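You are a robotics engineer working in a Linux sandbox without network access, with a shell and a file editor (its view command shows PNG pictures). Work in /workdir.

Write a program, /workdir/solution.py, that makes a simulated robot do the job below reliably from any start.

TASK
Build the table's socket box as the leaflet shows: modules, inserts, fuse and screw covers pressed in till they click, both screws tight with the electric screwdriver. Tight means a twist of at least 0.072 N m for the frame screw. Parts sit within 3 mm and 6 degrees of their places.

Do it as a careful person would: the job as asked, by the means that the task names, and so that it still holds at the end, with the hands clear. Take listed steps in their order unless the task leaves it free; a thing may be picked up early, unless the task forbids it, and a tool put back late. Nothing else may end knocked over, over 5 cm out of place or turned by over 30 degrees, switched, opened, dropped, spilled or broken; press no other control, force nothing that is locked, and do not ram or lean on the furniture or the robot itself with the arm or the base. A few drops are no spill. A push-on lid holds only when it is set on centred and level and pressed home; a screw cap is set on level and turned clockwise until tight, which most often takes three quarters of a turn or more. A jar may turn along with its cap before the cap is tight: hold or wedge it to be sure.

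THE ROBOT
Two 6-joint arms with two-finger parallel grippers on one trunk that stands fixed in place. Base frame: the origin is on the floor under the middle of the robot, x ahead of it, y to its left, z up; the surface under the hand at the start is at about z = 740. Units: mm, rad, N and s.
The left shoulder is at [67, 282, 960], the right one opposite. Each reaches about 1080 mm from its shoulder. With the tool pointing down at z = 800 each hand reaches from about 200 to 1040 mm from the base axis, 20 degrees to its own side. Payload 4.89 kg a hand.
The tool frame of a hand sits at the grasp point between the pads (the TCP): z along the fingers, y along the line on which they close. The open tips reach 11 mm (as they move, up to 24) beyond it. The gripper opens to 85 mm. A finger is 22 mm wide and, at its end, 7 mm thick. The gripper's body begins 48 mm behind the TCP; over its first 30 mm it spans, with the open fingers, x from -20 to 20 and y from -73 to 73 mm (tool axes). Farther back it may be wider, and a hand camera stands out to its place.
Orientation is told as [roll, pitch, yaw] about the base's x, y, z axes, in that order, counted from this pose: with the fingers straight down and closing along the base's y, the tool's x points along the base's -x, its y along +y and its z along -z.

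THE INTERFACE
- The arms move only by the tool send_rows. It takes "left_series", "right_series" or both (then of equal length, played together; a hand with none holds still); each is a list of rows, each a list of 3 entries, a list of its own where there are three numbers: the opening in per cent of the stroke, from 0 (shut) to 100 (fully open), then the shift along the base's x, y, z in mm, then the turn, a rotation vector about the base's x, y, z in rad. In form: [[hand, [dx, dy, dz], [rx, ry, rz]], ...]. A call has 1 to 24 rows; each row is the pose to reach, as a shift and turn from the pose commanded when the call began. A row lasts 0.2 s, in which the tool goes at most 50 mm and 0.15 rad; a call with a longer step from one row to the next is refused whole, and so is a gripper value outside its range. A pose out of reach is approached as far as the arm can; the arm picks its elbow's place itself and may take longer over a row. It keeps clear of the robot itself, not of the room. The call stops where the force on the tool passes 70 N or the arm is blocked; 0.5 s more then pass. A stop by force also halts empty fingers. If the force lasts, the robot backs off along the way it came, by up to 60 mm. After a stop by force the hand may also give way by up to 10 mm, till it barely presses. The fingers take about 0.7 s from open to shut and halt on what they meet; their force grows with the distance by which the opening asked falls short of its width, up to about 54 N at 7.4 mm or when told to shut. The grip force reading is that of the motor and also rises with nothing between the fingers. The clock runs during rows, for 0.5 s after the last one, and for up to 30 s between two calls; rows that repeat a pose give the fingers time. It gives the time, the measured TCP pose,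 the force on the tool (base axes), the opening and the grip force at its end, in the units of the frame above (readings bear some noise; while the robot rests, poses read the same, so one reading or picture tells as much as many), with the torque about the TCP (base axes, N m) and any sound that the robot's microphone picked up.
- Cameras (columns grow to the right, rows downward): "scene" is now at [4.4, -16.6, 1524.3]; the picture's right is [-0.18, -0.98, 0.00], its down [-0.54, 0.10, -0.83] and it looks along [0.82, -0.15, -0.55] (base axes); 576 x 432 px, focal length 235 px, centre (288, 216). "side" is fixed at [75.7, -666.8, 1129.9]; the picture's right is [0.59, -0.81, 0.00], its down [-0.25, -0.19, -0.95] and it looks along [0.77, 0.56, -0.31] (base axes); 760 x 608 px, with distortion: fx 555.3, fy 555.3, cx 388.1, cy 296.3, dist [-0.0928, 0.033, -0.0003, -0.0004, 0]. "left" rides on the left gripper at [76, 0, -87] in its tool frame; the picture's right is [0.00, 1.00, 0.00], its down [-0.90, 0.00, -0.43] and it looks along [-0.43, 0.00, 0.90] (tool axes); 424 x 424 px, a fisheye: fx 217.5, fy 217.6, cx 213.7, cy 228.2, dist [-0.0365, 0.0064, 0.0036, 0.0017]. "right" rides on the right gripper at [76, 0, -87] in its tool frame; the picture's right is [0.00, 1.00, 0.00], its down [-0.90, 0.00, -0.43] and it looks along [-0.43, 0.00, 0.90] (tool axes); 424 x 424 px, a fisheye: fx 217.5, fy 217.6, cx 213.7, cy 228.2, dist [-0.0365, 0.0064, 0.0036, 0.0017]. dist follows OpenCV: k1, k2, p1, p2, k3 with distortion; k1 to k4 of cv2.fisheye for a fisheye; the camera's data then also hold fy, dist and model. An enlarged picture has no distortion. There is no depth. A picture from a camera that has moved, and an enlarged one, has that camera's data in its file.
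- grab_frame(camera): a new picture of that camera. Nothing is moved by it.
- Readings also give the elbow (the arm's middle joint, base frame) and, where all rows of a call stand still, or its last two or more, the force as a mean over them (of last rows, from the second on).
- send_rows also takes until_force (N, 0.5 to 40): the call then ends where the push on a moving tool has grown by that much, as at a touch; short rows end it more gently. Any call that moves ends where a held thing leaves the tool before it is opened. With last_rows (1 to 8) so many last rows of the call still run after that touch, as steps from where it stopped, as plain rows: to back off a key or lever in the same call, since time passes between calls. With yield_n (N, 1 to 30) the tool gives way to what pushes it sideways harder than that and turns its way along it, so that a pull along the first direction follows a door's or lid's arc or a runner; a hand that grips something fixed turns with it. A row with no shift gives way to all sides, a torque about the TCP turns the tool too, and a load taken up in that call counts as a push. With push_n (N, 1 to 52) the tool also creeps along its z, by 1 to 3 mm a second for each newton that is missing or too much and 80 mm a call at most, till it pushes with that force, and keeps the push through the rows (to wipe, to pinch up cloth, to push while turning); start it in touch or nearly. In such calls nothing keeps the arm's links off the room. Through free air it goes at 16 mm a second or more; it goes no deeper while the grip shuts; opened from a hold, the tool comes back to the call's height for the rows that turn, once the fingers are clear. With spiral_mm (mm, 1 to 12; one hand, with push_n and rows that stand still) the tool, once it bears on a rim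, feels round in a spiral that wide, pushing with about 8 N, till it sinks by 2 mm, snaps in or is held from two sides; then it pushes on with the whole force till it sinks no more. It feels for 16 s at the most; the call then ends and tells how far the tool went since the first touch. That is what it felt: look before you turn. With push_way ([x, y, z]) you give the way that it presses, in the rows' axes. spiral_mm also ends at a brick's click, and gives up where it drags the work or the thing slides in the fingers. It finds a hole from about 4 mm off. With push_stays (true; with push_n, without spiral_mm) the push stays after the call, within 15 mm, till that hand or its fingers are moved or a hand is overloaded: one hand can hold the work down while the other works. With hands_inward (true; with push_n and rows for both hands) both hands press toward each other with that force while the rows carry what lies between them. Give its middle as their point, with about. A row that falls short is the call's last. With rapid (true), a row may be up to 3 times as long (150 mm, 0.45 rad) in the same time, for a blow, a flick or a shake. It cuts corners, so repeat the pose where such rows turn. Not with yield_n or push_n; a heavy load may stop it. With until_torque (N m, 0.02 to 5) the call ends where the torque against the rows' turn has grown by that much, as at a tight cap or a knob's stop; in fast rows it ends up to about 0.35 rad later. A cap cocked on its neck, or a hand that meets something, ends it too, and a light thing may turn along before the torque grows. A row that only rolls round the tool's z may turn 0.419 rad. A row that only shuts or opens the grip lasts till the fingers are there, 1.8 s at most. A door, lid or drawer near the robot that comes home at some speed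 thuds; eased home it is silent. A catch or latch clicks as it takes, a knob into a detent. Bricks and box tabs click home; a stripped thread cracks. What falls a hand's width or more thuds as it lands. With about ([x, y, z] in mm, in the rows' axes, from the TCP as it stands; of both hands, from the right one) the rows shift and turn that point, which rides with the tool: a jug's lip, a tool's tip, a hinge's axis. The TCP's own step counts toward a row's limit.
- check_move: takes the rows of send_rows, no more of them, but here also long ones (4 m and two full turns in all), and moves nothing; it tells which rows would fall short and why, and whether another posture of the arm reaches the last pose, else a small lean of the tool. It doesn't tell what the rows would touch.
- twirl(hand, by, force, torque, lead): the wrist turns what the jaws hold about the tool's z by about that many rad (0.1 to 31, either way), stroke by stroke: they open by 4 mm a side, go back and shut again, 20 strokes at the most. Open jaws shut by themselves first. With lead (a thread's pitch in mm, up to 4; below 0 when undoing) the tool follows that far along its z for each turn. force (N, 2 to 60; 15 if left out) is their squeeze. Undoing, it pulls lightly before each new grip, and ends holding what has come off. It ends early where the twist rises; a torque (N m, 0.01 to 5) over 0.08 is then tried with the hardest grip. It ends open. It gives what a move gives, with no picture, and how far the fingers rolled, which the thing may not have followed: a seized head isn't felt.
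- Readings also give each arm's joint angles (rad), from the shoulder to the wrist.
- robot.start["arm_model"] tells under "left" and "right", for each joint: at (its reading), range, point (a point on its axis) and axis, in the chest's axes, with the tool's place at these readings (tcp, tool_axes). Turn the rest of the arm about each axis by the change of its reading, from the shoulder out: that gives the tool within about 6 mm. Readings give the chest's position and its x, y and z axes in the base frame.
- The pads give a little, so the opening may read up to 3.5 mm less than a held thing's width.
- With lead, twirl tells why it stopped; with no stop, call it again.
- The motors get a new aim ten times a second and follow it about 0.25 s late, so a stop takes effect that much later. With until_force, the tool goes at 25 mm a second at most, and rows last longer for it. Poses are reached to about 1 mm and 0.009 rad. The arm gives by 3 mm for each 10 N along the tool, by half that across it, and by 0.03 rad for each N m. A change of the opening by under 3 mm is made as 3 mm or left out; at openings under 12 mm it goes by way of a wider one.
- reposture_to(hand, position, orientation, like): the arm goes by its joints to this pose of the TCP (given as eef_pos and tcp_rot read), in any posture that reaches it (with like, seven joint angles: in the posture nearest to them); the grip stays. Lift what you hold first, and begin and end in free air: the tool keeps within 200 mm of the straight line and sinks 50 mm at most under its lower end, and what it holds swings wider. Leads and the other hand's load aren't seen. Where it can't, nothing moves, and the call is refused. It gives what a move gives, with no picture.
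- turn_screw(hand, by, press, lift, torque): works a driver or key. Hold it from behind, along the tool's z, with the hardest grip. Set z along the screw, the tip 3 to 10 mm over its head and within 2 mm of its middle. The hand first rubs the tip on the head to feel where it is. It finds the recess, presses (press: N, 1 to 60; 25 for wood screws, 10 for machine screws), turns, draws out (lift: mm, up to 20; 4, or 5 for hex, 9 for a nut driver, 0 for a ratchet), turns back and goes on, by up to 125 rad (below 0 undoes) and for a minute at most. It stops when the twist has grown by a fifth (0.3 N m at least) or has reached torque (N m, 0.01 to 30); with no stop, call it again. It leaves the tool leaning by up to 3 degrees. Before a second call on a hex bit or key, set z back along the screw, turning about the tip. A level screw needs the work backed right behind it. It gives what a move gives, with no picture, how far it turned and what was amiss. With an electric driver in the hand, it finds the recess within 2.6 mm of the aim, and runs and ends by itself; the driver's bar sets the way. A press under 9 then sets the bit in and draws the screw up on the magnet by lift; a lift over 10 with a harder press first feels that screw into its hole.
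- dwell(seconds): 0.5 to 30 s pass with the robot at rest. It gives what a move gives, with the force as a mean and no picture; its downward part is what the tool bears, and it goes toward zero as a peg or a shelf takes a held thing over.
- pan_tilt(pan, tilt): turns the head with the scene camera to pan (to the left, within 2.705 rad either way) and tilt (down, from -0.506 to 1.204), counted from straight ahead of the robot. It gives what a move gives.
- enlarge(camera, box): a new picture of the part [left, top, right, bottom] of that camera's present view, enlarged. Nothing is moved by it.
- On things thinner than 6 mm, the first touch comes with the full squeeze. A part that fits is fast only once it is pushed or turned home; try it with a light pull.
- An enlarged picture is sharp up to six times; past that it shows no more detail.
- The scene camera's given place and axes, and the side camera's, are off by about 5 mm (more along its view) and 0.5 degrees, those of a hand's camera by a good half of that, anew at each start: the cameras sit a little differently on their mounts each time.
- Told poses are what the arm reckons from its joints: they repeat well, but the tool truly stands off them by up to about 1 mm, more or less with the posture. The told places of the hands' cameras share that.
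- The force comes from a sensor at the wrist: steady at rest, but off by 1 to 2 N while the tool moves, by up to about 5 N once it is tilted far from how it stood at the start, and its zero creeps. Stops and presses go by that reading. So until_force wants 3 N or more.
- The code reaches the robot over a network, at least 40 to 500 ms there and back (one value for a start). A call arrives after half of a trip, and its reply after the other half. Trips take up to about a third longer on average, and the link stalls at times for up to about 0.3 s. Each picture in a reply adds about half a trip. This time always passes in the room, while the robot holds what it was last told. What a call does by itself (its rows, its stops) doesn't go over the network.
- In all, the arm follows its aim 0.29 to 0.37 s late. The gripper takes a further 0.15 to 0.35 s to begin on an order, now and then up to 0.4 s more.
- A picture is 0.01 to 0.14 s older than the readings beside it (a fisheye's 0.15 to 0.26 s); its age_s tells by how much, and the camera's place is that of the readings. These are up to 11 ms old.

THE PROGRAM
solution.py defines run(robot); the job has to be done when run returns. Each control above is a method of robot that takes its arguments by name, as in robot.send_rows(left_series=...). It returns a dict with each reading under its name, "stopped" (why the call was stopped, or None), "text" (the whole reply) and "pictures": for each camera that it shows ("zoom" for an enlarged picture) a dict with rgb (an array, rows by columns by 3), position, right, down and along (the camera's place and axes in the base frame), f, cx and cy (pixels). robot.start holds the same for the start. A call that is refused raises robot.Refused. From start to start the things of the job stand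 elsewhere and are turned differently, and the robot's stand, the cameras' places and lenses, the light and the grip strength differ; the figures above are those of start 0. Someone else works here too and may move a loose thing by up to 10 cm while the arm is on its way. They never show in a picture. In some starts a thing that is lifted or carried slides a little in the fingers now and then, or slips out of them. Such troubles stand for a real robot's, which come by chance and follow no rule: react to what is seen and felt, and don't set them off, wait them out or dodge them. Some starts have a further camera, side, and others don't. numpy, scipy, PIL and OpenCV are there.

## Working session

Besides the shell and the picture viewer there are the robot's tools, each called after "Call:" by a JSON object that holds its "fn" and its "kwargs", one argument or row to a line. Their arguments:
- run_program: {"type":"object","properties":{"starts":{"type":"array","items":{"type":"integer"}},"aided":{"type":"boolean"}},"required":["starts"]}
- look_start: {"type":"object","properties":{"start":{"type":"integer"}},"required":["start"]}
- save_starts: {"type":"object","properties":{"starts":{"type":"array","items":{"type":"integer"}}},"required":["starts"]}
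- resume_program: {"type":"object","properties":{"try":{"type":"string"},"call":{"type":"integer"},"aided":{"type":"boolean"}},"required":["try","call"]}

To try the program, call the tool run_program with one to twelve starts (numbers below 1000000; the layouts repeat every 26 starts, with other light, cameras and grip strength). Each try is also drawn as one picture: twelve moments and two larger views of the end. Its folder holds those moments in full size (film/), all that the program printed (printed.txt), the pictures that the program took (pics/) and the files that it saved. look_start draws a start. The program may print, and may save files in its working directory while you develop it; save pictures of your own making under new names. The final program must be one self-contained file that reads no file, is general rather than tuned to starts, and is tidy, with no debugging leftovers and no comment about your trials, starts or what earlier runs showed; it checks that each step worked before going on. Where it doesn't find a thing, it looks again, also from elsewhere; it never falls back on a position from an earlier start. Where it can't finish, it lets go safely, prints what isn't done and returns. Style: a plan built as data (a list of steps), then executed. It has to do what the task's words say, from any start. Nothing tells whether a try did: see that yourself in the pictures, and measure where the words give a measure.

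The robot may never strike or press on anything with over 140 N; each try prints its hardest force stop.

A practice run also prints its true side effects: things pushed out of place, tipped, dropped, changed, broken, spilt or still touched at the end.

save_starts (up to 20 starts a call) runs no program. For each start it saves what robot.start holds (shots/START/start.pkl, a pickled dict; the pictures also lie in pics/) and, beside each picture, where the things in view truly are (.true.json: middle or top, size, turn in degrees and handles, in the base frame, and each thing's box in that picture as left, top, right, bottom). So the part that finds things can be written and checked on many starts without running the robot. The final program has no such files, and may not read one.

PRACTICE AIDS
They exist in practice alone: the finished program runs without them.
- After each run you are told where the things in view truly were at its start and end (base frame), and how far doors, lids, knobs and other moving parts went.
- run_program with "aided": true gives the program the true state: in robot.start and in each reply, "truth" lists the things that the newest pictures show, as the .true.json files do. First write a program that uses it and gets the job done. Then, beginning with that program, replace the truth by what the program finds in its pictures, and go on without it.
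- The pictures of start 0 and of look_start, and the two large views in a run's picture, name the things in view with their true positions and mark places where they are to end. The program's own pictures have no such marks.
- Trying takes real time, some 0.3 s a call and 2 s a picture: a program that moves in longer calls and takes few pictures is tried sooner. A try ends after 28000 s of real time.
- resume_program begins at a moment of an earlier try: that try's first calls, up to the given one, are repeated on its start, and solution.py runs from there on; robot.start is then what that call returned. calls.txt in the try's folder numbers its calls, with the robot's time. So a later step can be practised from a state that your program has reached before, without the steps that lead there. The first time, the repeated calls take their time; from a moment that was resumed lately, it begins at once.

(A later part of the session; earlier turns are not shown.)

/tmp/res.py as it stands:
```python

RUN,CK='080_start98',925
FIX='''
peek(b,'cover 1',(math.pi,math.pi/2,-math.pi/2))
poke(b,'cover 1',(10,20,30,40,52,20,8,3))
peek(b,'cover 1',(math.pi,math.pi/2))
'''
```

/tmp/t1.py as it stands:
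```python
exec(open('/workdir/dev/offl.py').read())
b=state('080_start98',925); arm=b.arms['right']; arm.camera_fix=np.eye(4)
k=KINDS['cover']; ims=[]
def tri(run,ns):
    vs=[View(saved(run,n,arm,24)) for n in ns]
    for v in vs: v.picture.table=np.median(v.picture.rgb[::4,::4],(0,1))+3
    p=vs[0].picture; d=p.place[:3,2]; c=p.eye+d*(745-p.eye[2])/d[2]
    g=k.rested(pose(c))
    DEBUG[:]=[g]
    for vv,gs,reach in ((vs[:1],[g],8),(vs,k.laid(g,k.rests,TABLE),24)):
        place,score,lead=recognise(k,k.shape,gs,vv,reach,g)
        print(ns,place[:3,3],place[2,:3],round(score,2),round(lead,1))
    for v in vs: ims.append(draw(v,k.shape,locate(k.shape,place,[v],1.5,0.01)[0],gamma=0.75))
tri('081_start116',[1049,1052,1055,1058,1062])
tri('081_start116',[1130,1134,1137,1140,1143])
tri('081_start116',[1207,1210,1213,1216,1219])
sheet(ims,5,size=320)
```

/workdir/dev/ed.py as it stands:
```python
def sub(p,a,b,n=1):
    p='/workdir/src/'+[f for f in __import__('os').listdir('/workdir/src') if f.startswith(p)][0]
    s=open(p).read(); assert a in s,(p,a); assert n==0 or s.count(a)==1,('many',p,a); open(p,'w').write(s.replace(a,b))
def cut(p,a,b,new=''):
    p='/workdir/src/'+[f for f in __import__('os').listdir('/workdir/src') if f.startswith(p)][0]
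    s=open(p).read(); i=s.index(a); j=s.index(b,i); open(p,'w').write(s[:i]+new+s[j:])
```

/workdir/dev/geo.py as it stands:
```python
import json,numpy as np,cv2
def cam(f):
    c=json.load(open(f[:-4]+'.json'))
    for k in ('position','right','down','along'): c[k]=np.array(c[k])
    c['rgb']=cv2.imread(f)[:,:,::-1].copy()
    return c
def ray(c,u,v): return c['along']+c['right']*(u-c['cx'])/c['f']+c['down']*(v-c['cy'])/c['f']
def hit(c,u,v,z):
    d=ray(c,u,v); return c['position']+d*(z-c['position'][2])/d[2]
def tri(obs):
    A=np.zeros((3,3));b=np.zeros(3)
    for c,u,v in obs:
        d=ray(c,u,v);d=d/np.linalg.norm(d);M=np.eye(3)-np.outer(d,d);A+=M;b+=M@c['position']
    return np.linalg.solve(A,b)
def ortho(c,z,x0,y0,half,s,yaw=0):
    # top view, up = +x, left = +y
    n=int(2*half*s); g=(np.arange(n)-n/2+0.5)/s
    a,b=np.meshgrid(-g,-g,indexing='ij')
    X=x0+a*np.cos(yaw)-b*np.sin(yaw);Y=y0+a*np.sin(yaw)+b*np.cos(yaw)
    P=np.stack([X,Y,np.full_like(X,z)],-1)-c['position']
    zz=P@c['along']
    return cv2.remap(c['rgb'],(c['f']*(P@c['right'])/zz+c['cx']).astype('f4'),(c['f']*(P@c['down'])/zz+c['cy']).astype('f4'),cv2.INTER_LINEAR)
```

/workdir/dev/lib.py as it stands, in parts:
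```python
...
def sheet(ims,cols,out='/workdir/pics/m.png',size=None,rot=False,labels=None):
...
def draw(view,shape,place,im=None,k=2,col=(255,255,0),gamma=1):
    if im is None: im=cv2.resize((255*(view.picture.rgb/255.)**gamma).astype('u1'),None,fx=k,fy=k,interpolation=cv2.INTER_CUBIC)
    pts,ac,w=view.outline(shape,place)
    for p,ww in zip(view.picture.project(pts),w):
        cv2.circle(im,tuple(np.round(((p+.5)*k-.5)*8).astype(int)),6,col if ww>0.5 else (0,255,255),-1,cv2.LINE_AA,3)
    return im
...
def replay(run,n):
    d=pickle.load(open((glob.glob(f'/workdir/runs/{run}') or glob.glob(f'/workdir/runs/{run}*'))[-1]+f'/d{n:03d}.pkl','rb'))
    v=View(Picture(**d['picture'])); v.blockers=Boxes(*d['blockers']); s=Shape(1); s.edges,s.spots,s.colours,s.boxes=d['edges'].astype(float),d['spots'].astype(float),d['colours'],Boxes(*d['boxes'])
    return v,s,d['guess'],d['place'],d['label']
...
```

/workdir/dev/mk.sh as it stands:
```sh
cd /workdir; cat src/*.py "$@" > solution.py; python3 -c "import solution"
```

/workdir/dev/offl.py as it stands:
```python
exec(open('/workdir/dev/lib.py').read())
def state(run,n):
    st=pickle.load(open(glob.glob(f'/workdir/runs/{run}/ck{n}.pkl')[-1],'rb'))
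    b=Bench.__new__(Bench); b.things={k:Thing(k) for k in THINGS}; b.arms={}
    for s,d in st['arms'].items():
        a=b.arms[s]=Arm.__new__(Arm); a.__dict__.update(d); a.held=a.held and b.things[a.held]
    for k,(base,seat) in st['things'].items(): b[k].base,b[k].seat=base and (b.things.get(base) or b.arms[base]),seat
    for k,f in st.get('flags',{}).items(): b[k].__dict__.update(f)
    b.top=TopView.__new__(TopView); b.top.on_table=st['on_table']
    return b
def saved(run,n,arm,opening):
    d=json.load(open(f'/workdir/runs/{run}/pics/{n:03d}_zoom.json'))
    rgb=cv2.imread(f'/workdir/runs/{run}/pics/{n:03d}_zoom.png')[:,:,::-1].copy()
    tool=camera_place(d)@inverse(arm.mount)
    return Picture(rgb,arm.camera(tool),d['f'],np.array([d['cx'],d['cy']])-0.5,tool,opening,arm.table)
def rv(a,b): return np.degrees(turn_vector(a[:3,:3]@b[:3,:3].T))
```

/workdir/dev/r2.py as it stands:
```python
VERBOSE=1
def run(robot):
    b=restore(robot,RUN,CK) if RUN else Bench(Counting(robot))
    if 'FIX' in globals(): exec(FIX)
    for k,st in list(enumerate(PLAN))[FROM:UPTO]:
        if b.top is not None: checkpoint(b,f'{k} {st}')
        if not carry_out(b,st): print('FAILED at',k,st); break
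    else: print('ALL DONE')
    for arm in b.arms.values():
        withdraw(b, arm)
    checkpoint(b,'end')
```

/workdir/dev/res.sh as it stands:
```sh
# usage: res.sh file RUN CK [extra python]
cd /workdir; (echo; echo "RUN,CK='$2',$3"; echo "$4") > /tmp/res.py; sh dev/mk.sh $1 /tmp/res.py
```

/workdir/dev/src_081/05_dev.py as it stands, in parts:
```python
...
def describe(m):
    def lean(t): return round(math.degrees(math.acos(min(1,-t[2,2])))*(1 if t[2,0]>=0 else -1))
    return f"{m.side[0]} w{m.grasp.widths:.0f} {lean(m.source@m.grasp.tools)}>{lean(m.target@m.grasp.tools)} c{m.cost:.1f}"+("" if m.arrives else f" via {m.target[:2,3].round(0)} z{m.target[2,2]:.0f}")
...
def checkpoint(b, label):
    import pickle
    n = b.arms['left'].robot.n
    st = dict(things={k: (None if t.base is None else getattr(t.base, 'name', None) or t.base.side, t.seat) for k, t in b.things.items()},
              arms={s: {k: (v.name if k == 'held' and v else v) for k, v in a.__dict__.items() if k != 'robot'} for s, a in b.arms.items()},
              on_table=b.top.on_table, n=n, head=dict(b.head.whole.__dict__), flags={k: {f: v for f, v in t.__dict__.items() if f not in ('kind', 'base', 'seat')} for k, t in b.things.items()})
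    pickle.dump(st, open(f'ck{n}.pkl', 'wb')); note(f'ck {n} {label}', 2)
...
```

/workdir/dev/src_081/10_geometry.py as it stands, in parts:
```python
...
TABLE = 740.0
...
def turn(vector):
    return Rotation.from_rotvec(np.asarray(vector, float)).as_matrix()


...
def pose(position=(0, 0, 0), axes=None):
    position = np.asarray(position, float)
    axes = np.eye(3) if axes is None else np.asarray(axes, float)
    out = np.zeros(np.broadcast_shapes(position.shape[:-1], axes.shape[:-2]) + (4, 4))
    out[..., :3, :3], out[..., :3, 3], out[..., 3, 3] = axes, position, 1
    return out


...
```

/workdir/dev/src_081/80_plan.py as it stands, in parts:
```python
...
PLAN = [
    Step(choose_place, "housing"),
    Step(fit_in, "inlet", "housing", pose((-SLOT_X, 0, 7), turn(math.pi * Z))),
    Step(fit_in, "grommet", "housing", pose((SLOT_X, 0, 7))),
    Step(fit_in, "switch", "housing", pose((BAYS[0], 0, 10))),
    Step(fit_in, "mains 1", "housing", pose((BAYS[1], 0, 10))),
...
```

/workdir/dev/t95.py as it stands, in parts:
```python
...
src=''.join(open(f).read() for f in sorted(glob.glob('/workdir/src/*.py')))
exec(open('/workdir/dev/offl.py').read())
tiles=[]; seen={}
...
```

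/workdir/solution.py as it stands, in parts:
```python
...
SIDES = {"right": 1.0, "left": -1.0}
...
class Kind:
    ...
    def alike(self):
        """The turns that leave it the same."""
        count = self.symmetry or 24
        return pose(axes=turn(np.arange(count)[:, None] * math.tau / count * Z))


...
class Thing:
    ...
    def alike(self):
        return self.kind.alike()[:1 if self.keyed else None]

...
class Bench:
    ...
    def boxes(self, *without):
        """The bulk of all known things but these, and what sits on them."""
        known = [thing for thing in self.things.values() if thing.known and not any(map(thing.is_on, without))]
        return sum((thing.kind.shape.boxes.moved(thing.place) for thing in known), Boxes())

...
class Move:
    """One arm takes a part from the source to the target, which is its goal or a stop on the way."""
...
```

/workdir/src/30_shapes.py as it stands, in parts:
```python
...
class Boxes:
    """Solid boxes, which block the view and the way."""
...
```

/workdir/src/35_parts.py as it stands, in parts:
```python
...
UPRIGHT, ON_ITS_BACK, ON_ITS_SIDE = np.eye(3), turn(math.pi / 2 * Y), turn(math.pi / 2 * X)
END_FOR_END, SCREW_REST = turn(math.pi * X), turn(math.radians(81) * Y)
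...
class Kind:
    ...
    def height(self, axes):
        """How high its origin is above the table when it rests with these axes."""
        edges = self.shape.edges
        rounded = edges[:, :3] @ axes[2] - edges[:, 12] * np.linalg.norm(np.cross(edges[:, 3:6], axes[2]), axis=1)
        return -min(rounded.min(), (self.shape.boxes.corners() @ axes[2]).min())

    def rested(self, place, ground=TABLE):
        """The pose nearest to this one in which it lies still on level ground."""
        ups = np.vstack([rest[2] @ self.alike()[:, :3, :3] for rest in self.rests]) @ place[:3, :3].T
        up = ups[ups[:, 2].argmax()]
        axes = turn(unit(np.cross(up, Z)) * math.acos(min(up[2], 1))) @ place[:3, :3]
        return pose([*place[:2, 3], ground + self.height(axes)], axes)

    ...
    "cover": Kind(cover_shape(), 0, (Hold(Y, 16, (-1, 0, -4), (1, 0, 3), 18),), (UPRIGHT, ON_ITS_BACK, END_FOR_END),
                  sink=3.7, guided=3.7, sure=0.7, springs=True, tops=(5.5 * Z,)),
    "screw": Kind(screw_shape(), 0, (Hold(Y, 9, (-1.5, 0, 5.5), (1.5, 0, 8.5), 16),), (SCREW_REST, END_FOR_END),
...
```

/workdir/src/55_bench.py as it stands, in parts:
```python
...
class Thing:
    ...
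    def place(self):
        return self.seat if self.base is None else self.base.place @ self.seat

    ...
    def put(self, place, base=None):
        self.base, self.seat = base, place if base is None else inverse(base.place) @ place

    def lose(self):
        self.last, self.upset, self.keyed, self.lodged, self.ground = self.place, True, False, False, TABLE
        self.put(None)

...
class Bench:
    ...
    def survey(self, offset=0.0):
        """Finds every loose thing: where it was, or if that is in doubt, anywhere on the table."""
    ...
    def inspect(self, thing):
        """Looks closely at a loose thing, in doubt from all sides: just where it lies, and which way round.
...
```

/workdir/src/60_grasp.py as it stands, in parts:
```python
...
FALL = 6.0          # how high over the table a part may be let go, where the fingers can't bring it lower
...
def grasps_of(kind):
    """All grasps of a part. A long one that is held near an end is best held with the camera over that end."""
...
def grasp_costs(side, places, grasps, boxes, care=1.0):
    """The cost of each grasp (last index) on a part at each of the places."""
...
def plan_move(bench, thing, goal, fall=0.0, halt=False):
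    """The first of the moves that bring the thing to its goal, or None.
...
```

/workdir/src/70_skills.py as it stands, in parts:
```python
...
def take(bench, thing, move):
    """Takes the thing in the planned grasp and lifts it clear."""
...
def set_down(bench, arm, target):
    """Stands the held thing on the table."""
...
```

View /workdir/pics/m.png

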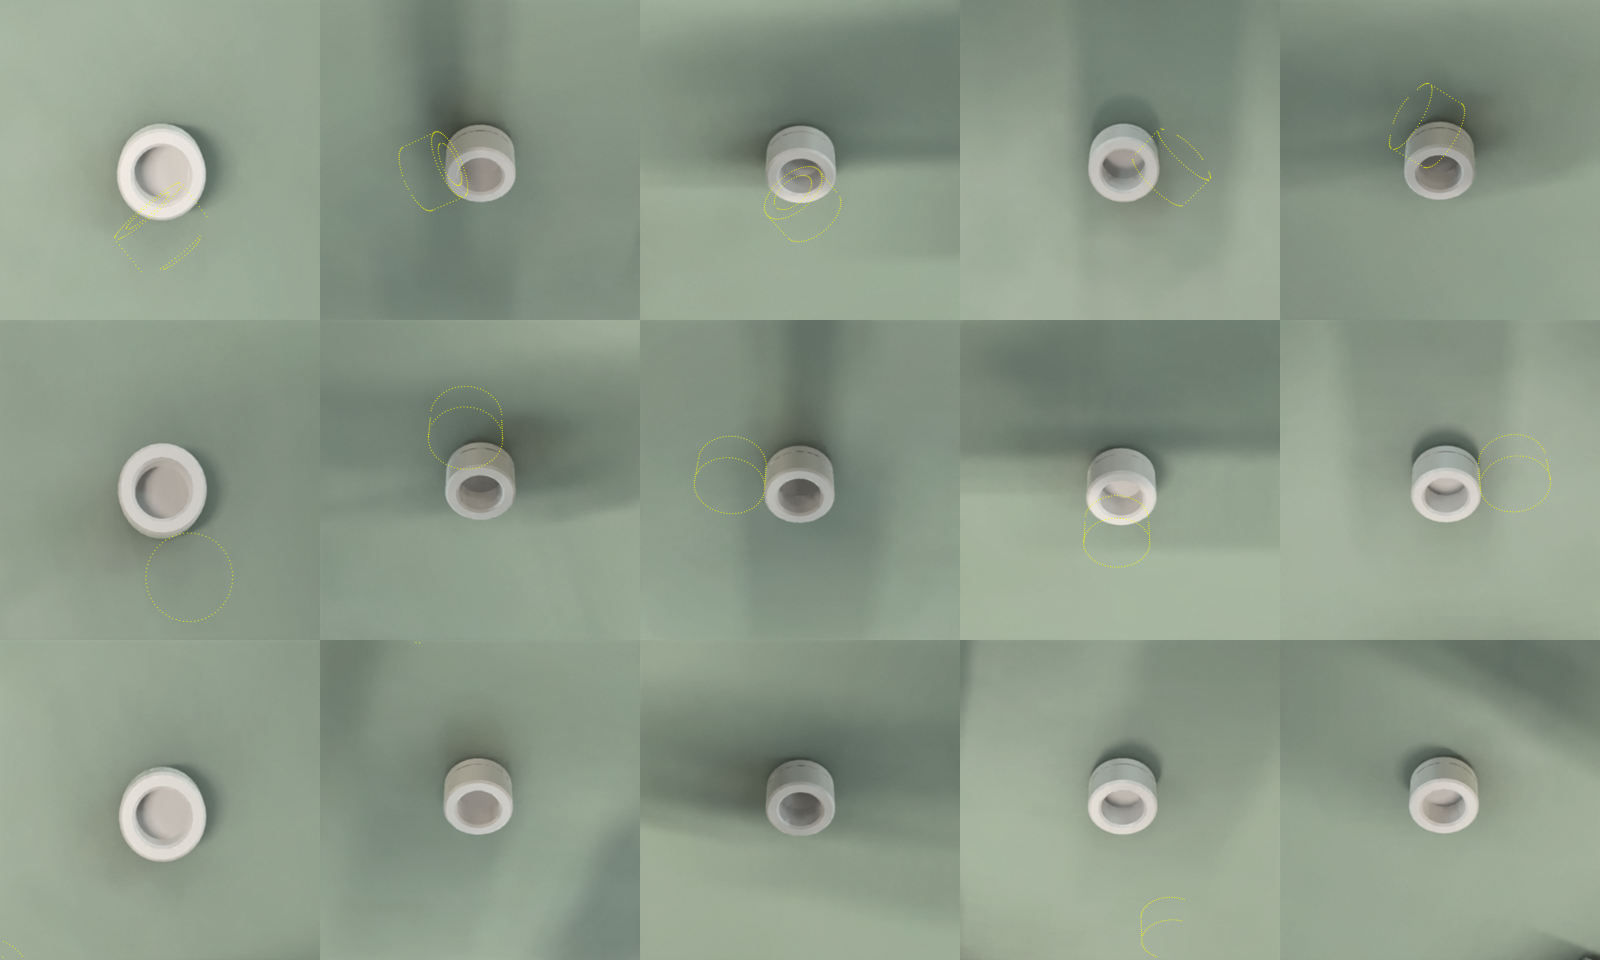

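```bash
cd /workdir && sed -i 's/p=vs\[0\].picture; d=p.place\[:3,2\];/p=vs[0].picture; d=p.place[:3,:3]@np.array([*(np.array(p.rgb.shape[1::-1])\/2-p.centre)\/p.f,1]);/' /tmp/t1.py && cat >> /tmp/t1.py <<'EOF'
for n in (132,135,136,137,140):
    v,s,g,p,label=replay('072_start79',n); ims.append(draw(v,k.shape,p,gamma=0.75)); print(label)
sheet(ims,5,size=320)
EOF
python3 /tmp/t1.py; awk '/^ck .* 20 fit/{f=1} f' runs/072_start79/trace.txt | grep -v '^      ' | cut -c1-150
```

```text
[(np.float64(17.0), np.float64(0.95), 1)]
[1049, 1052, 1055, 1058, 1062] [884.72 559.82 745.48] [-0. -0.  1.] 0.95 -3.7
[(np.float64(18.6), np.float64(0.8), 180), (np.float64(12.0), np.float64(0.76), 3), (np.float64(8.7), np.float64(0.45), 90), (np.float64(8.6), np.float64(0.45), 90)]
[1049, 1052, 1055, 1058, 1062] [884.5  559.69 744.45] [ 0.  0. -1.] 0.8 4.8
[(np.float64(16.2), np.float64(0.95), 1)]
[1130, 1134, 1137, 1140, 1143] [810.37 345.86 745.18] [-0. -0.  1.] 0.95 -5.0
[(np.float64(18.1), np.float64(0.78), 180), (np.float64(12.3), np.float64(0.77), 5), (np.float64(8.6), np.float64(0.46), 90), (np.float64(8.3), np.float64(0.44), 90)]
[1130, 1134, 1137, 1140, 1143] [810.63 345.59 744.5 ] [ 0.  0. -1.] 0.78 4.8
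[(np.float64(16.5), np.float64(0.95), 1)]
[1207, 1210, 1213, 1216, 1219] [892.83 328.97 745.4 ] [-0.  0.  1.] 0.95 -4.4
[(np.float64(17.8), np.float64(0.76), 180), (np.float64(12.3), np.float64(0.77), 1), (np.float64(9.8), np.float64(0.44), 90), (np.float64(7.9), np.float64(0.46), 90)]
[1207, 1210, 1213, 1216, 1219] [892.33 328.83 744.8 ] [ 0.  0. -1.] 0.76 4.9
round cover 1 0.08
round cover 1 0.08
inspect cover 1 0.98
round cover 1 0.91
round cover 1 0.91
ck 779 20 fit in the cover 1
  #131 inspect cover 1 0.06 lead 1.1 [ 2.6 -2.8  0. ] 
  #132 round cover 1 0.08 lead 1.2 [-21.8 -27.9  -0. ] 
found cover 1 0.90 [ 629. -254.  745.]
  #136 inspect cover 1 0.98 lead 10.0 [ 1.5  1.5 -1.6] 
  #137 round cover 1 0.91 lead 0.5 [ 0.9  0.4 -0.2] 
cover 1: r w16 15>15 c0.9
  #141 confirm cover 1 0.92 [-0.4 -0.1  0.6]
  take: touched -0.3 floor 3.2 force [-1.  2. -0.]
  take: width 16.1 force [-1.  1. -2.] seat [-0.1 -0.2 -0.1]
  #142 held 0.86 [-0.2 -0.  -0.2] 0.0 
  #143 confirm housing 0.85 [ 0.1 -0.7  0.2]
  base 0.84 [-0.   0.5 -0. ]
  line up [0.93 0.33 1.82] 0.009
  #144 held 0.86 [ 0.1 -0.  -0.1] 0.0 
  #145 confirm housing 0.90 [-0.6 -0.3  0.2]
  base 0.87 [-0.  0. -0.]
  line up [-0.11  0.27 -0.28] 0.003
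  in: touched True sunk 1.9 of 4.5 force [-1. -0. -1.] 
  push hard 20: sunk 2.2 [-3.8 -1.5 21.2] 
  push hard 30: sunk 3.4 [-9.6 -2.5 29.6] heard: snap
  press right lean 15: first 0.1, at 20 N -0.6 [-6. -2. 21.] 
ck 875 21 fit in the cover 2
  #146 inspect cover 2 0.98 lead 10.0 [1.4 0.3 0.4] 
cover 2: r w16 30>30 c1.8
  #147 confirm cover 2 0.99 [-0.  -0.2  0.4]
  take: touched 0.1 floor 3.1 force [-0.  1.  2.]
  take: width 16.1 force [0. 2. 0.] seat [ 1.1 -0.   0.6]
  #148 held 0.87 [ 1.1 -0.   0.4] 0.0 true-est [  3.   -0.8 -21.2] tilt 0/0
  #149 confirm housing 0.88 [ 1.4  0.5 -0.2]
  base 0.92 [ 0.2 -0.  -0. ]
  line up [ 2.83 -0.25 -0.3 ] 0.011
  #150 held 0.86 [ 0.1 -0.  -0. ] 0.0 true-est [ -0.   -0.9 -21.2] tilt 0/0
  #151 confirm housing 0.87 [ 0.   0.1 -0.3]
  base 0.91 [ 0.1 -0.   0. ]
  line up [-0.09 -0.39 -0.28] 0.003
  in: touched False sunk 2.1 of 3.7 force [-2. -1.  2.] 
  push hard 20: sunk 3.2 [-5.1 -3.4 19.5] heard: snap
  press left lean 0: first -1.4, at 20 N -1.8 [-5.  1. 20.] 
ck 914 end
```

View /workdir/pics/m.png

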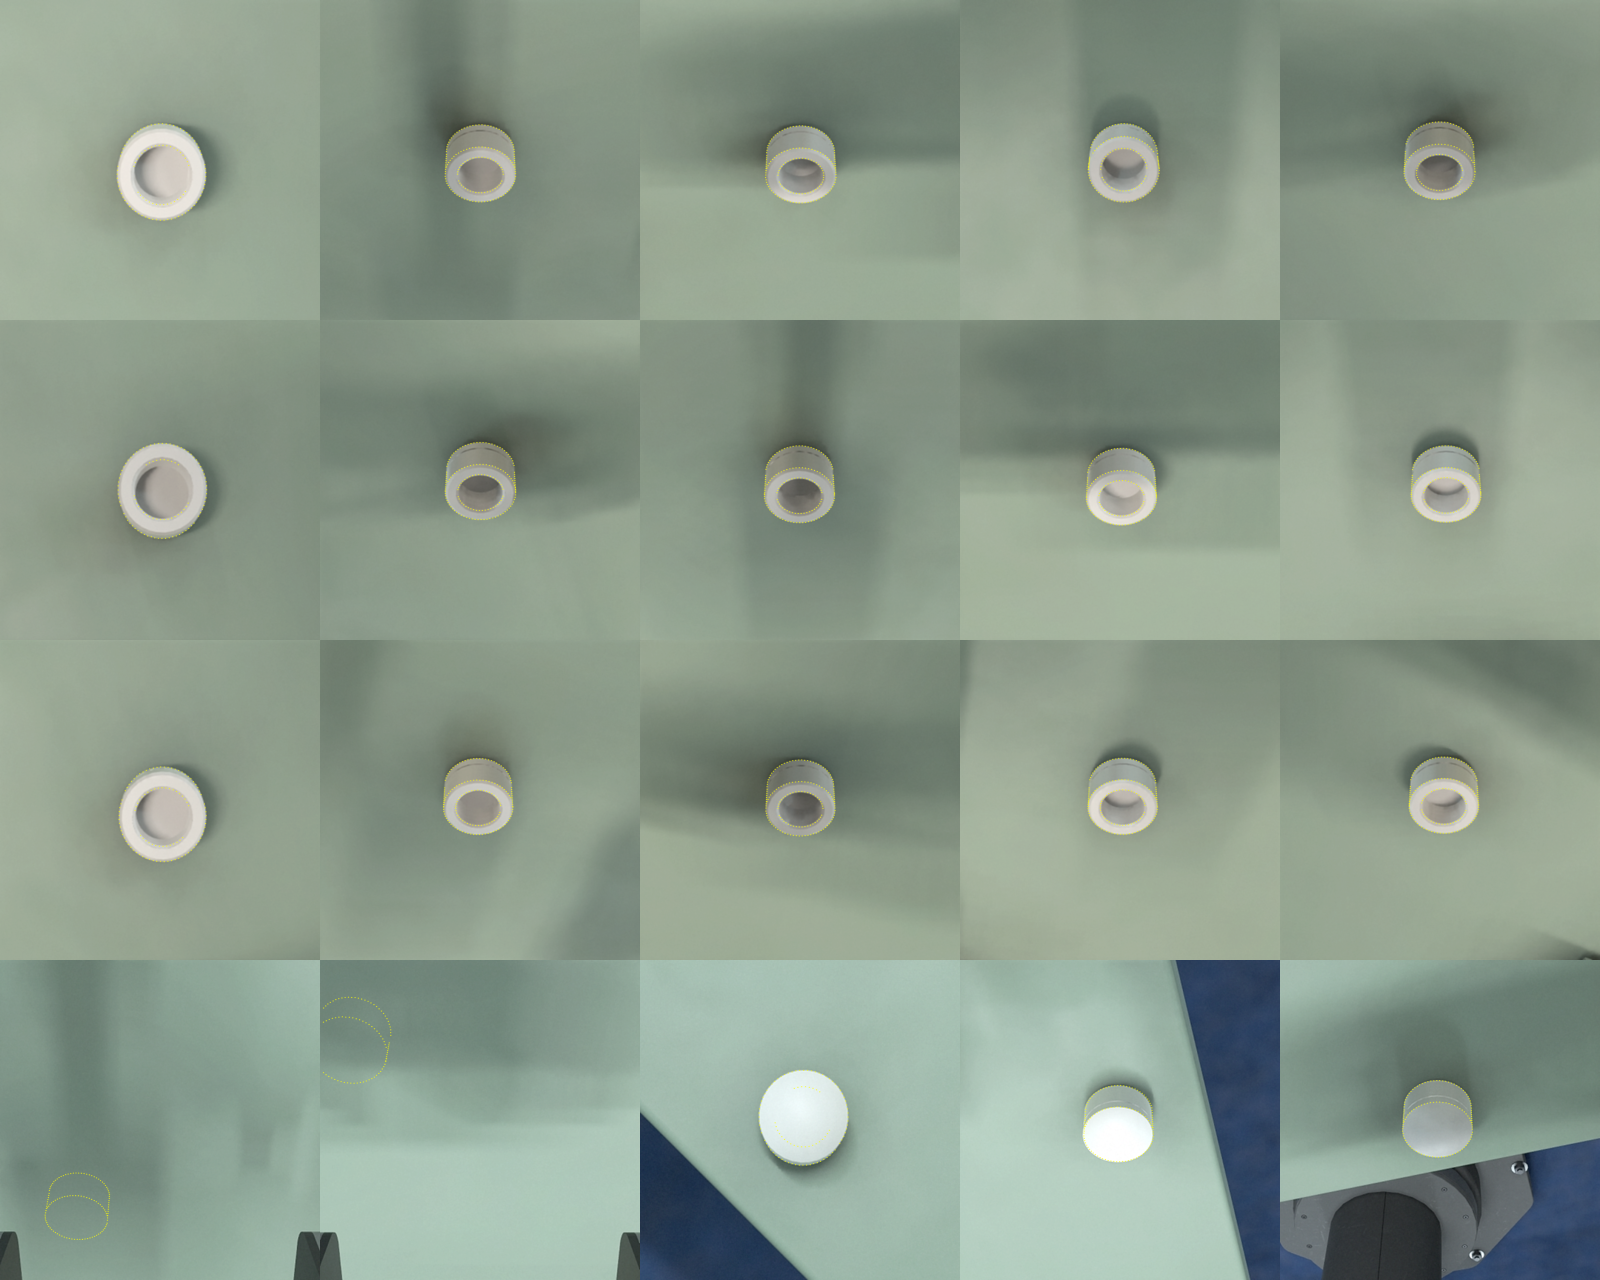

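```bash
cd /workdir && cat > /tmp/e3.py <<'EOF'
exec(open('/workdir/dev/ed.py').read())
sub('35', '''springs=True, tops=(5.5 * Z,)),''', '''springs=True, tops=(5.5 * Z,), told=0),''')
EOF
python3 /tmp/e3.py; cat > /tmp/fix.py <<'EOF'
FROM,UPTO=21,22; VERBOSE=2
FIX='''
t=b['cover 2']
for rest in (ON_ITS_BACK,END_FOR_END):
    b.inspect(t)
    best=None
    for yaw in np.arange(0,6.28,0.785):
        g=t.kind.rested(pose([820,-350,0],turn(yaw*Z)@rest)); m=plan_move(b,t,g)
        if m and m.arrives and (best is None or m.cost<best.cost): best=m
    print('flip',best and describe(best))
    take(b,t,best); set_down(b,b.arms[best.side],best.target)
t.lose(); checkpoint(b,'flipped'); b.survey()
'''
EOF
sh dev/res.sh dev/r2.py 080_start98 925 "$(cat /tmp/fix.py)"
```

```text
(no output)
```

Call:
{"fn": "resume_program", "kwargs": {
  "try": "runs/080_start98",
  "call": 925,
  "aided": true
}}

```text
start 98: the program crashed; ended at 1798 s after 3 calls; force stops 0; side effects: none; picture: runs/083_start98/film.png
truly, at the start (base frame, mm): socket box housing middle [791.0, -4.0, 760.0], turned 91.0 degrees; power inlet middle [888.0, -93.0, 753.0], turned -174.0 degrees; cable grommet middle [624.0, -105.0, 753.0], turned 90.0 degrees; trim frame middle [703.0, -62.0, 745.0], turned -89.0 degrees; switch module middle [797.0, 235.0, 763.0], turned 20.0 degrees; mains module middle [891.0, 35.0, 762.0], turned 124.0 degrees; mains module middle [737.0, 396.0, 762.0], turned -117.0 degrees; charger module middle [710.0, 259.0, 762.0], turned 140.0 degrees; grey jack carrier middle [893.0, 159.0, 762.0], turned -135.0 degrees; beige jack carrier middle [956.0, 365.0, 762.0], turned -161.0 degrees; blue network insert middle [853.0, -528.0, 747.0],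 turned -45.0 degrees; yellow network insert middle [734.0, -285.0, 747.0], turned -169.0 degrees; purple video insert middle [930.0, -445.0, 747.0], turned 168.0 degrees; green audio insert middle [736.0, -498.0, 747.0], turned -83.0 degrees; fuse carrier middle [860.0, -183.0, 746.0], turned 52.0 degrees; frame screw middle [885.0, -52.0, 744.0], turned -56.0 degrees
truly, at the end (base frame, mm): socket box housing middle [791.0, -4.0, 760.0], turned 91.0 degrees; power inlet middle [793.0, -177.0, 767.0], turned -89.0 degrees; cable grommet middle [790.0, 169.0, 767.0], turned 91.0 degrees; trim frame middle [792.0, -4.0, 785.0], turned -89.0 degrees; switch module middle [793.0, -127.0, 771.0], turned 91.0 degrees; mains module middle [792.0, -78.0, 770.0], turned 91.0 degrees; mains module middle [792.0, -29.0, 770.0], turned 91.0 degrees; charger module middle [791.0, 20.0, 770.0], turned 91.0 degrees; grey jack carrier middle [790.0, 69.0, 770.0], turned 91.0 degrees; beige jack carrier middle [790.0, 118.0, 770.0], turned 91.0 degrees; blue network insert middle [791.0, 59.0, 782.0], turned -90.0 degrees; yellow network insert middle [790.0, 80.0, 782.0], turned 92.0 degrees; purple video insert middle [790.0, 108.0, 782.0], turned 91.0 degrees; green audio insert middle [790.0, 129.0, 782.0], turned -89.0 degrees; fuse carrier middle [793.0, -116.0, 784.0], turned 148.0 degrees; screw cover middle [794.0, -159.0, 798.0], turned 46.0 degrees
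  #0 inspect cover 2 0.98 lead 5.0 [ 0.6 -0.4  0.2] 
flip None
Traceback (most recent call last):
  File "solution.py", line 2691, in run
    if 'FIX' in globals(): exec(FIX)
                           ~~~~^^^^^
  File "<string>", line 10, in <module>
  File "solution.py", line 2088, in take
    arm, grasp, shape = bench.arms[move.side], move.grasp, thing.kind.shape
                                   ^^^^^^^^^
AttributeError: 'NoneType' object has no attribute 'side'
```

```bash
cd /workdir && cat > /tmp/t3.py <<'EOF'
exec(open('/workdir/dev/offl.py').read())
b=state('080_start98',925); t=b['cover 2']; k=t.kind
print(t.place[:3,3]); goal=b['frame'].place@PLAN[21].seat
g=grasps_of(k); print(len(g.widths))
for name,rest in (('up',UPRIGHT),('side',ON_ITS_BACK),('down',END_FOR_END)):
    for lift in (0,6):
        P=np.array([pose([760,-380,TABLE+k.height(rest)+lift],turn(y*Z)@rest) for y in (0,1.6,3.1,4.7)])
        c=grasp_costs('right',P,g,Boxes()).min(0)+g.costs
        ang=np.degrees(np.arctan2(g.tools[:,0,2],-g.tools[:,2,2])).round()
        print(name,lift,{int(a):round(float(c[ang==a].min()),1) for a in np.unique(ang) if np.isfinite(c[ang==a].min())})
for spot in ((915,-164),(760,-380),(885,560),(700,300)):
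    t.put(k.rested(pose([*spot,0],END_FOR_END)))
    for step in range(5):
        t0=time.time(); m=plan_move(b,t,goal,0) or plan_move(b,t,goal,FALL)
        print(spot,step,m and describe(m),round(time.time()-t0,1))
        if not m or m.arrives: break
        t.put(k.rested(m.target))
EOF
python3 /tmp/t3.py
```

```text
[ 914.23 -164.44  744.89]
720
up 0 {-60: 1.1, -45: 0.8, -30: 0.5, -15: 0.3, 0: 0.2, 15: 0.3, 30: 0.5, 45: 0.8, 60: 1.1}
up 6 {-60: 0.7, -45: 0.5, -30: 0.3, -15: 0.1, 0: 0.1, 15: 0.1, 30: 0.3, 45: 0.5, 60: 0.7}
side 0 {30: 0.8, 45: 0.5, 60: 0.3, 75: 0.1, 90: 0.1, 105: 0.1, 120: 0.3, 135: 0.5, 150: 0.8}
side 6 {30: 0.7, 45: 0.4, 60: 0.2, 75: 0.1, 90: 0.0, 105: 0.1, 120: 0.2, 135: 0.4, 150: 0.7}
down 0 {-180: 0.1, -165: 0.3, -150: 0.4, -135: 0.7, -120: 0.9, 120: 1.0, 135: 0.7, 150: 0.4, 165: 0.3}
down 6 {-180: 0.1, -165: 0.1, -150: 0.3, -135: 0.5, -120: 0.7, 120: 0.7, 135: 0.5, 150: 0.3, 165: 0.1}
(915, -164) 0 r w16 -30>60 c6.8 via [ 734. -264.] z0 7.5
(915, -164) 1 l w16 -30>60 c3.5 via [734. 216.] z1 6.9
(915, -164) 2 l w16 0>0 c0.5 0.8
(760, -380) 0 r w16 60>-30 c6.5 via [ 734. -264.] z0 6.7
(760, -380) 1 r w16 60>-30 c3.5 via [ 734. -104.] z1 7.4
(760, -380) 2 l w16 0>0 c0.5 1.4
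(885, 560) 0 l w16 60>-30 c6.4 via [734. 344.] z0 7.3
(885, 560) 1 l w16 60>-30 c3.4 via [734. 264.] z1 7.5
(885, 560) 2 l w16 0>0 c0.5 1.1
(700, 300) 0 l w16 60>-30 c6.2 via [734. 248.] z0 10.1
(700, 300) 1 l w16 60>-30 c3.4 via [734. 216.] z1 10.0
(700, 300) 2 l w16 0>0 c0.5 1.2
```

```bash
cd /workdir && cat >> dev/r3.py <<'EOF'
def direct(b,t,spot,rest):
    g=grasps_of(t.kind); boxes=b.boxes(t); best=(np.inf,None)
    src=t.place@t.alike(); goals=np.array([t.kind.rested(pose([*spot,0],turn(y*Z)@rest)) for y in np.arange(24)*math.tau/24])
    for side in SIDES:
        a=grasp_costs(side,src,g,boxes)+g.costs; c=grasp_costs(side,goals,g,boxes)
        tot=a.min(0)+c.min(0); k=tot.argmin()
        if tot[k]<best[0]: best=(tot[k],Move(side,g[k],src[a[:,k].argmin()],goals[c[:,k].argmin()],True,tot[k]))
    m=best[1]; print('direct',describe(m)); take(b,t,m); set_down(b,b.arms[m.side],m.target)
EOF
cat > /tmp/fix.py <<'EOF'
FROM,UPTO=21,22; VERBOSE=2
FIX='''
t=b['cover 2']
for rest in (UPRIGHT,ON_ITS_BACK,END_FOR_END):
    b.inspect(t); direct(b,t,(734,-300),rest)
t.lose(); checkpoint(b,'flipped'); b.survey()
'''
EOF
sh dev/res.sh "dev/r3.py dev/r2.py" 080_start98 925 "$(cat /tmp/fix.py)"; tail -22 solution.py | head -8
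```

```text
        if tot[k]<best[0]: best=(tot[k],Move(side,g[k],src[a[:,k].argmin()],goals[c[:,k].argmin()],True,tot[k]))
    m=best[1]; print('direct',describe(m)); take(b,t,m); set_down(b,b.arms[m.side],m.target)
VERBOSE=1
def run(robot):
    b=restore(robot,RUN,CK) if RUN else Bench(Counting(robot))
    if 'FIX' in globals(): exec(FIX)
    for k,st in list(enumerate(PLAN))[FROM:UPTO]:
        if b.top is not None: checkpoint(b,f'{k} {st}')
```

Call:
{"fn": "resume_program", "kwargs": {
  "try": "runs/080_start98",
  "call": 925,
  "aided": true
}}

```text
start 98: the program crashed; ended at 1840 s after 25 calls; force stops 0; side effects: none; picture: runs/084_start98/film.png
truly, at the start (base frame, mm): socket box housing middle [791.0, -4.0, 760.0], turned 91.0 degrees; power inlet middle [888.0, -93.0, 753.0], turned -174.0 degrees; cable grommet middle [624.0, -105.0, 753.0], turned 90.0 degrees; trim frame middle [703.0, -62.0, 745.0], turned -89.0 degrees; switch module middle [797.0, 235.0, 763.0], turned 20.0 degrees; mains module middle [891.0, 35.0, 762.0], turned 124.0 degrees; mains module middle [737.0, 396.0, 762.0], turned -117.0 degrees; charger module middle [710.0, 259.0, 762.0], turned 140.0 degrees; grey jack carrier middle [893.0, 159.0, 762.0], turned -135.0 degrees; beige jack carrier middle [956.0, 365.0, 762.0], turned -161.0 degrees; blue network insert middle [853.0, -528.0, 747.0], turned -45.0 degrees; yellow network insert middle [734.0, -285.0, 747.0], turned -169.0 degrees; purple video insert middle [930.0, -445.0, 747.0], turned 168.0 degrees; green audio insert middle [736.0, -498.0, 747.0], turned -83.0 degrees; fuse carrier middle [860.0, -183.0, 746.0], turned 52.0 degrees; frame screw middle [885.0, -52.0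, 744.0], turned -56.0 degrees
truly, at the end (base frame, mm): socket box housing middle [791.0, -4.0, 760.0], turned 91.0 degrees; power inlet middle [793.0, -177.0, 767.0], turned -89.0 degrees; cable grommet middle [790.0, 169.0, 767.0], turned 91.0 degrees; trim frame middle [792.0, -4.0, 785.0], turned -89.0 degrees; switch module middle [793.0, -127.0, 771.0], turned 91.0 degrees; mains module middle [792.0, -78.0, 770.0], turned 91.0 degrees; mains module middle [792.0, -29.0, 770.0], turned 91.0 degrees; charger module middle [791.0, 20.0, 770.0], turned 91.0 degrees; grey jack carrier middle [790.0, 69.0, 770.0], turned 91.0 degrees; beige jack carrier middle [790.0, 118.0, 770.0], turned 91.0 degrees; blue network insert middle [791.0, 59.0, 782.0], turned -90.0 degrees; yellow network insert middle [790.0, 80.0, 782.0], turned 92.0 degrees; purple video insert middle [790.0, 108.0, 782.0], turned 91.0 degrees; green audio insert middle [790.0, 129.0, 782.0], turned -89.0 degrees; fuse carrier middle [793.0, -116.0, 784.0], turned 148.0 degrees; screw cover middle [794.0, -159.0, 798.0], turned 46.0 degrees
  #0 inspect cover 2 0.98 lead 5.0 [ 0.5 -0.5  0.2] 
direct r w16 15>15 c0.6
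  #1 confirm cover 2 0.95 [0.1 1.  0.4]
  take: touched -0.7 floor 3.1 force [-1.  0.  1.]
  take: width 16.0 force [-2.  0. -1.] seat [0.6 0.7 0.3]
  #2 held 0.75 [ 0.5 -0.   0.2] 0.0 
  set down True -0.1
  #3 inspect cover 2 0.98 lead 5.0 [-0.   0.5  0.5] 
Traceback (most recent call last):
  File "solution.py", line 2746, in run
    if 'FIX' in globals(): exec(FIX)
                           ~~~~^^^^^
  File "<string>", line 4, in <module>
  File "solution.py", line 2742, in direct
    m=best[1]; print('direct',describe(m)); take(b,t,m); set_down(b,b.arms[m.side],m.target)
                              ~~~~~~~~^^^
  File "solution.py", line 7, in describe
    return f"{m.side[0]} w{m.grasp.widths:.0f} {lean(m.source@m.grasp.tools)}>{lean(m.target@m.grasp.tools)} c{m.cost:.1f}"+("" if m.arrives else f" via {m.target[:2,3].round(0)} z{m.target[2,2]:.0f}")
              ^^^^^^
AttributeError: 'NoneType' object has no attribute 'side'
```

```bash
cd /workdir && cat > /tmp/t4.py <<'EOF'
exec(open('/workdir/dev/offl.py').read())
b=state('080_start98',925); t=b['cover 2']; k=t.kind
for n,o in b.things.items():
    if o.base is None: print(n,o.place[:3,3])
g=grasps_of(k); boxes=b.boxes(t)
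for spot in ((734,-300),(734,-264),(734,264),(760,380),(700,-330)):
  for r0,r1 in ((UPRIGHT,ON_ITS_BACK),(ON_ITS_BACK,END_FOR_END)):
    out=[]
    for y0 in (0,1.57,3.14,4.71):
      t.put(k.rested(pose([*spot,0],turn(y0*Z)@r0)))
      src=t.place@t.alike(); goals=np.array([k.rested(pose([*spot,0],turn(y*Z)@r1)) for y in np.arange(24)*math.tau/24])
      for side in SIDES:
        a=grasp_costs(side,src,g,boxes)+g.costs; c=grasp_costs(side,goals,g,boxes)
        out.append((a.min(0)+c.min(0)).min().round(1))
    print(spot,r1[2,2].round(),np.array(out))
EOF
python3 /tmp/t4.py
```

```text
leaflet [1056.72  -48.64  741.21]
stand [ 908.56 -290.03  774.17]
housing [791.88  -4.84 759.59]
block [ 824.17 -340.55  747.92]
cover 2 [ 914.23 -164.44  744.89]
(734, -300) 0.0 [inf inf inf inf inf inf inf inf]
(734, -300) -1.0 [inf inf inf inf inf inf inf inf]
(734, -264) 0.0 [inf inf inf inf inf inf inf inf]
(734, -264) -1.0 [inf inf inf inf inf inf inf inf]
(734, 264) 0.0 [inf inf inf inf inf inf inf inf]
(734, 264) -1.0 [inf inf inf inf inf inf inf inf]
(760, 380) 0.0 [inf inf inf inf inf inf inf inf]
(760, 380) -1.0 [inf inf inf inf inf inf inf inf]
(700, -330) 0.0 [inf inf inf inf inf inf inf inf]
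(700, -330) -1.0 [inf inf inf inf inf inf inf inf]
```

```bash
cd /workdir && cat > /tmp/t4.py <<'EOF'
exec(open('/workdir/dev/offl.py').read())
b=state('080_start98',925); t=b['cover 2']; k=t.kind
g=grasps_of(k); boxes=b.boxes(t)
ang=np.degrees(np.arctan2(g.tools[:,0,2],-g.tools[:,2,2])).round()
for spot in ((734,-264),(734,264)):
  for r1 in (UPRIGHT,ON_ITS_BACK,END_FOR_END):
      goals=np.array([k.rested(pose([*spot,0],turn(y*Z)@r1)) for y in np.arange(24)*math.tau/24])
      print(goals[3][:3,3],goals[3][2,:3])
      for side in SIDES:
        c=grasp_costs(side,goals,g,boxes).min(0)
        print(spot,side,{int(a):round(float(c[ang==a].min()),1) for a in np.unique(ang) if np.isfinite(c[ang==a].min())})
t.put(k.rested(pose([760,-380,0],END_FOR_END))); goal=b['frame'].place@PLAN[21].seat
for _ in range(2):
    m=plan_move(b,t,goal,0); print(m and describe(m))
    m=m or plan_move(b,t,goal,FALL); print(describe(m), m.target[:3,3]); t.put(k.rested(m.target))
EOF
python3 /tmp/t4.py
```

```text
[ 734. -264.  745.] [0. 0. 1.]
(734, -264) right {-60: 0.9, -45: 0.5, -30: 0.3, -15: 0.2, 0: 0.1, 15: 0.2, 30: 0.3, 45: 0.5, 60: 0.9}
(734, -264) left {-60: 1.0, -45: 0.6, -30: 0.4, -15: 0.3, 15: 0.3, 30: 0.4, 45: 0.6, 60: 1.0}
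[ 734.   -264.    748.02] [-1.  0.  0.]
(734, -264) right {30: 0.7, 45: 0.4, 60: 0.2, 75: 0.1, 90: 0.1, 105: 0.1, 120: 0.2, 135: 0.4, 150: 0.7}
(734, -264) left {30: 0.8, 45: 0.5, 60: 0.3, 75: 0.2, 105: 0.2, 120: 0.3, 135: 0.5, 150: 0.8}
[ 734.  -264.   744.9] [ 0.  0. -1.]
(734, -264) right {-180: 0.1, -165: 0.1, -150: 0.3, -135: 0.5, -120: 0.8, 120: 0.8, 135: 0.5, 150: 0.3, 165: 0.1}
(734, -264) left {-165: 0.3, -150: 0.3, -135: 0.5, -120: 0.9, 120: 0.9, 135: 0.5, 150: 0.3, 165: 0.3}
[734. 264. 745.] [0. 0. 1.]
(734, 264) right {-60: 1.0, -45: 0.6, -30: 0.4, -15: 0.3, 15: 0.3, 30: 0.4, 45: 0.6, 60: 1.0}
(734, 264) left {-60: 0.9, -45: 0.5, -30: 0.3, -15: 0.2, 0: 0.1, 15: 0.2, 30: 0.3, 45: 0.5, 60: 0.9}
[734.   264.   748.02] [-1.  0.  0.]
(734, 264) right {30: 0.8, 45: 0.5, 60: 0.3, 75: 0.2, 105: 0.2, 120: 0.3, 135: 0.5, 150: 0.8}
(734, 264) left {30: 0.7, 45: 0.4, 60: 0.2, 75: 0.1, 90: 0.1, 105: 0.1, 120: 0.2, 135: 0.4, 150: 0.7}
[734.  264.  744.9] [ 0.  0. -1.]
(734, 264) right {-165: 0.3, -150: 0.3, -135: 0.5, -120: 0.9, 120: 0.9, 135: 0.5, 150: 0.3, 165: 0.3}
(734, 264) left {-180: 0.1, -165: 0.1, -150: 0.3, -135: 0.5, -120: 0.8, 120: 0.8, 135: 0.5, 150: 0.3, 165: 0.1}
None
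r w16 60>-30 c6.5 via [ 734. -264.] z0 [ 734.   -264.    754.02]
None
r w16 60>-30 c3.5 via [ 734. -104.] z1 [ 734. -104.  751.]
```

```bash
cd /workdir && sed -i 's/goals=np.array(\[t.kind.rested(pose(\[\*spot,0\],turn(y\*Z)@rest)) for y in np.arange(24)\*math.tau\/24\])/goals=shifted(np.array([t.kind.rested(pose([*spot,0],turn(y*Z)@rest)) for y in np.arange(24)*math.tau\/24]),FALL*Z*(rest is not UPRIGHT))/' dev/r3.py && grep -c "FALL\*Z" dev/r3.py && cat > /tmp/t4.py <<'EOF'
exec(open('/workdir/dev/offl.py').read()); exec(open('/workdir/dev/r3.py').read())
b=state('080_start98',925); t=b['cover 2']; k=t.kind
def take(*a): pass
def set_down(b,a,g): t.put(k.rested(g))
for rest in (UPRIGHT,ON_ITS_BACK,END_FOR_END): direct(b,t,(734,-264),rest)
EOF
python3 /tmp/t4.py; sed -i 's/(734,-300)/(734,-264)/' /tmp/fix.py; sh dev/res.sh "dev/r3.py dev/r2.py" 080_start98 925 "$(cat /tmp/fix.py)"
```

```text
1
direct r w16 15>15 c0.6
direct r w16 60>-30 c1.6Traceback (most recent call last):
  File "/tmp/t4.py", line 5, in <module>
    for rest in (UPRIGHT,ON_ITS_BACK,END_FOR_END): direct(b,t,(734,-264),rest)
                                                   ~~~~~~^^^^^^^^^^^^^^^^^^^^^
  File "<string>", line 55, in direct
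  File "<string>", line 7, in describe
AttributeError: 'NoneType' object has no attribute 'side'
```

```bash
cd /workdir && sed -i 's/def direct(b,t,spot,rest):/def direct(b,t,spot,rest,yaws=np.arange(24)*math.tau\/24):/; s/for y in np.arange(24)\*math.tau\/24\]),FALL/for y in yaws]),FALL/' dev/r3.py && cat > /tmp/t4.py <<'EOF'
exec(open('/workdir/dev/offl.py').read()); exec(open('/workdir/dev/r3.py').read())
b=state('080_start98',925); t=b['cover 2']; k=t.kind
def take(*a): pass
def set_down(b,a,g): t.put(k.rested(g))
for y in np.arange(8)*math.tau/8:
    t.put(k.rested(pose([734,-264,0])))
    try: print(round(y,2)); direct(b,t,(734,-264),ON_ITS_BACK,[y]); direct(b,t,(734,-264),END_FOR_END)
    except AttributeError: print('no')
EOF
python3 /tmp/t4.py
```

```text
0.0
no
0.79
direct r w16 60>-30 c1.8
direct r w16 -30>60 c1.4
1.57
direct r w16 60>-30 c1.6
direct r w16 60>-30 c1.5
2.36
direct r w16 60>-30 c1.6
direct r w16 -30>60 c1.5
3.14
direct r w16 60>-30 c1.6
no
3.93
direct r w16 60>-30 c1.6
no
4.71
direct r w16 60>-30 c1.6
direct r w16 -30>60 c1.5
5.5
direct r w16 60>-30 c1.6
direct r w16 -30>60 c1.4
```

```bash
cd /workdir && cat > /tmp/fix.py <<'EOF'
FROM,UPTO=21,22; VERBOSE=2
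FIX='''
t=b['cover 2']
b.inspect(t); direct(b,t,(734,-264),UPRIGHT)
b.inspect(t); direct(b,t,(734,-264),ON_ITS_BACK,[1.57]); t.upset=True
b.inspect(t); direct(b,t,(734,-264),END_FOR_END)
t.lose(); checkpoint(b,'flipped'); b.survey()
'''
EOF
sh dev/res.sh "dev/r3.py dev/r2.py" 080_start98 925 "$(cat /tmp/fix.py)"
```

```text
(no output)
```

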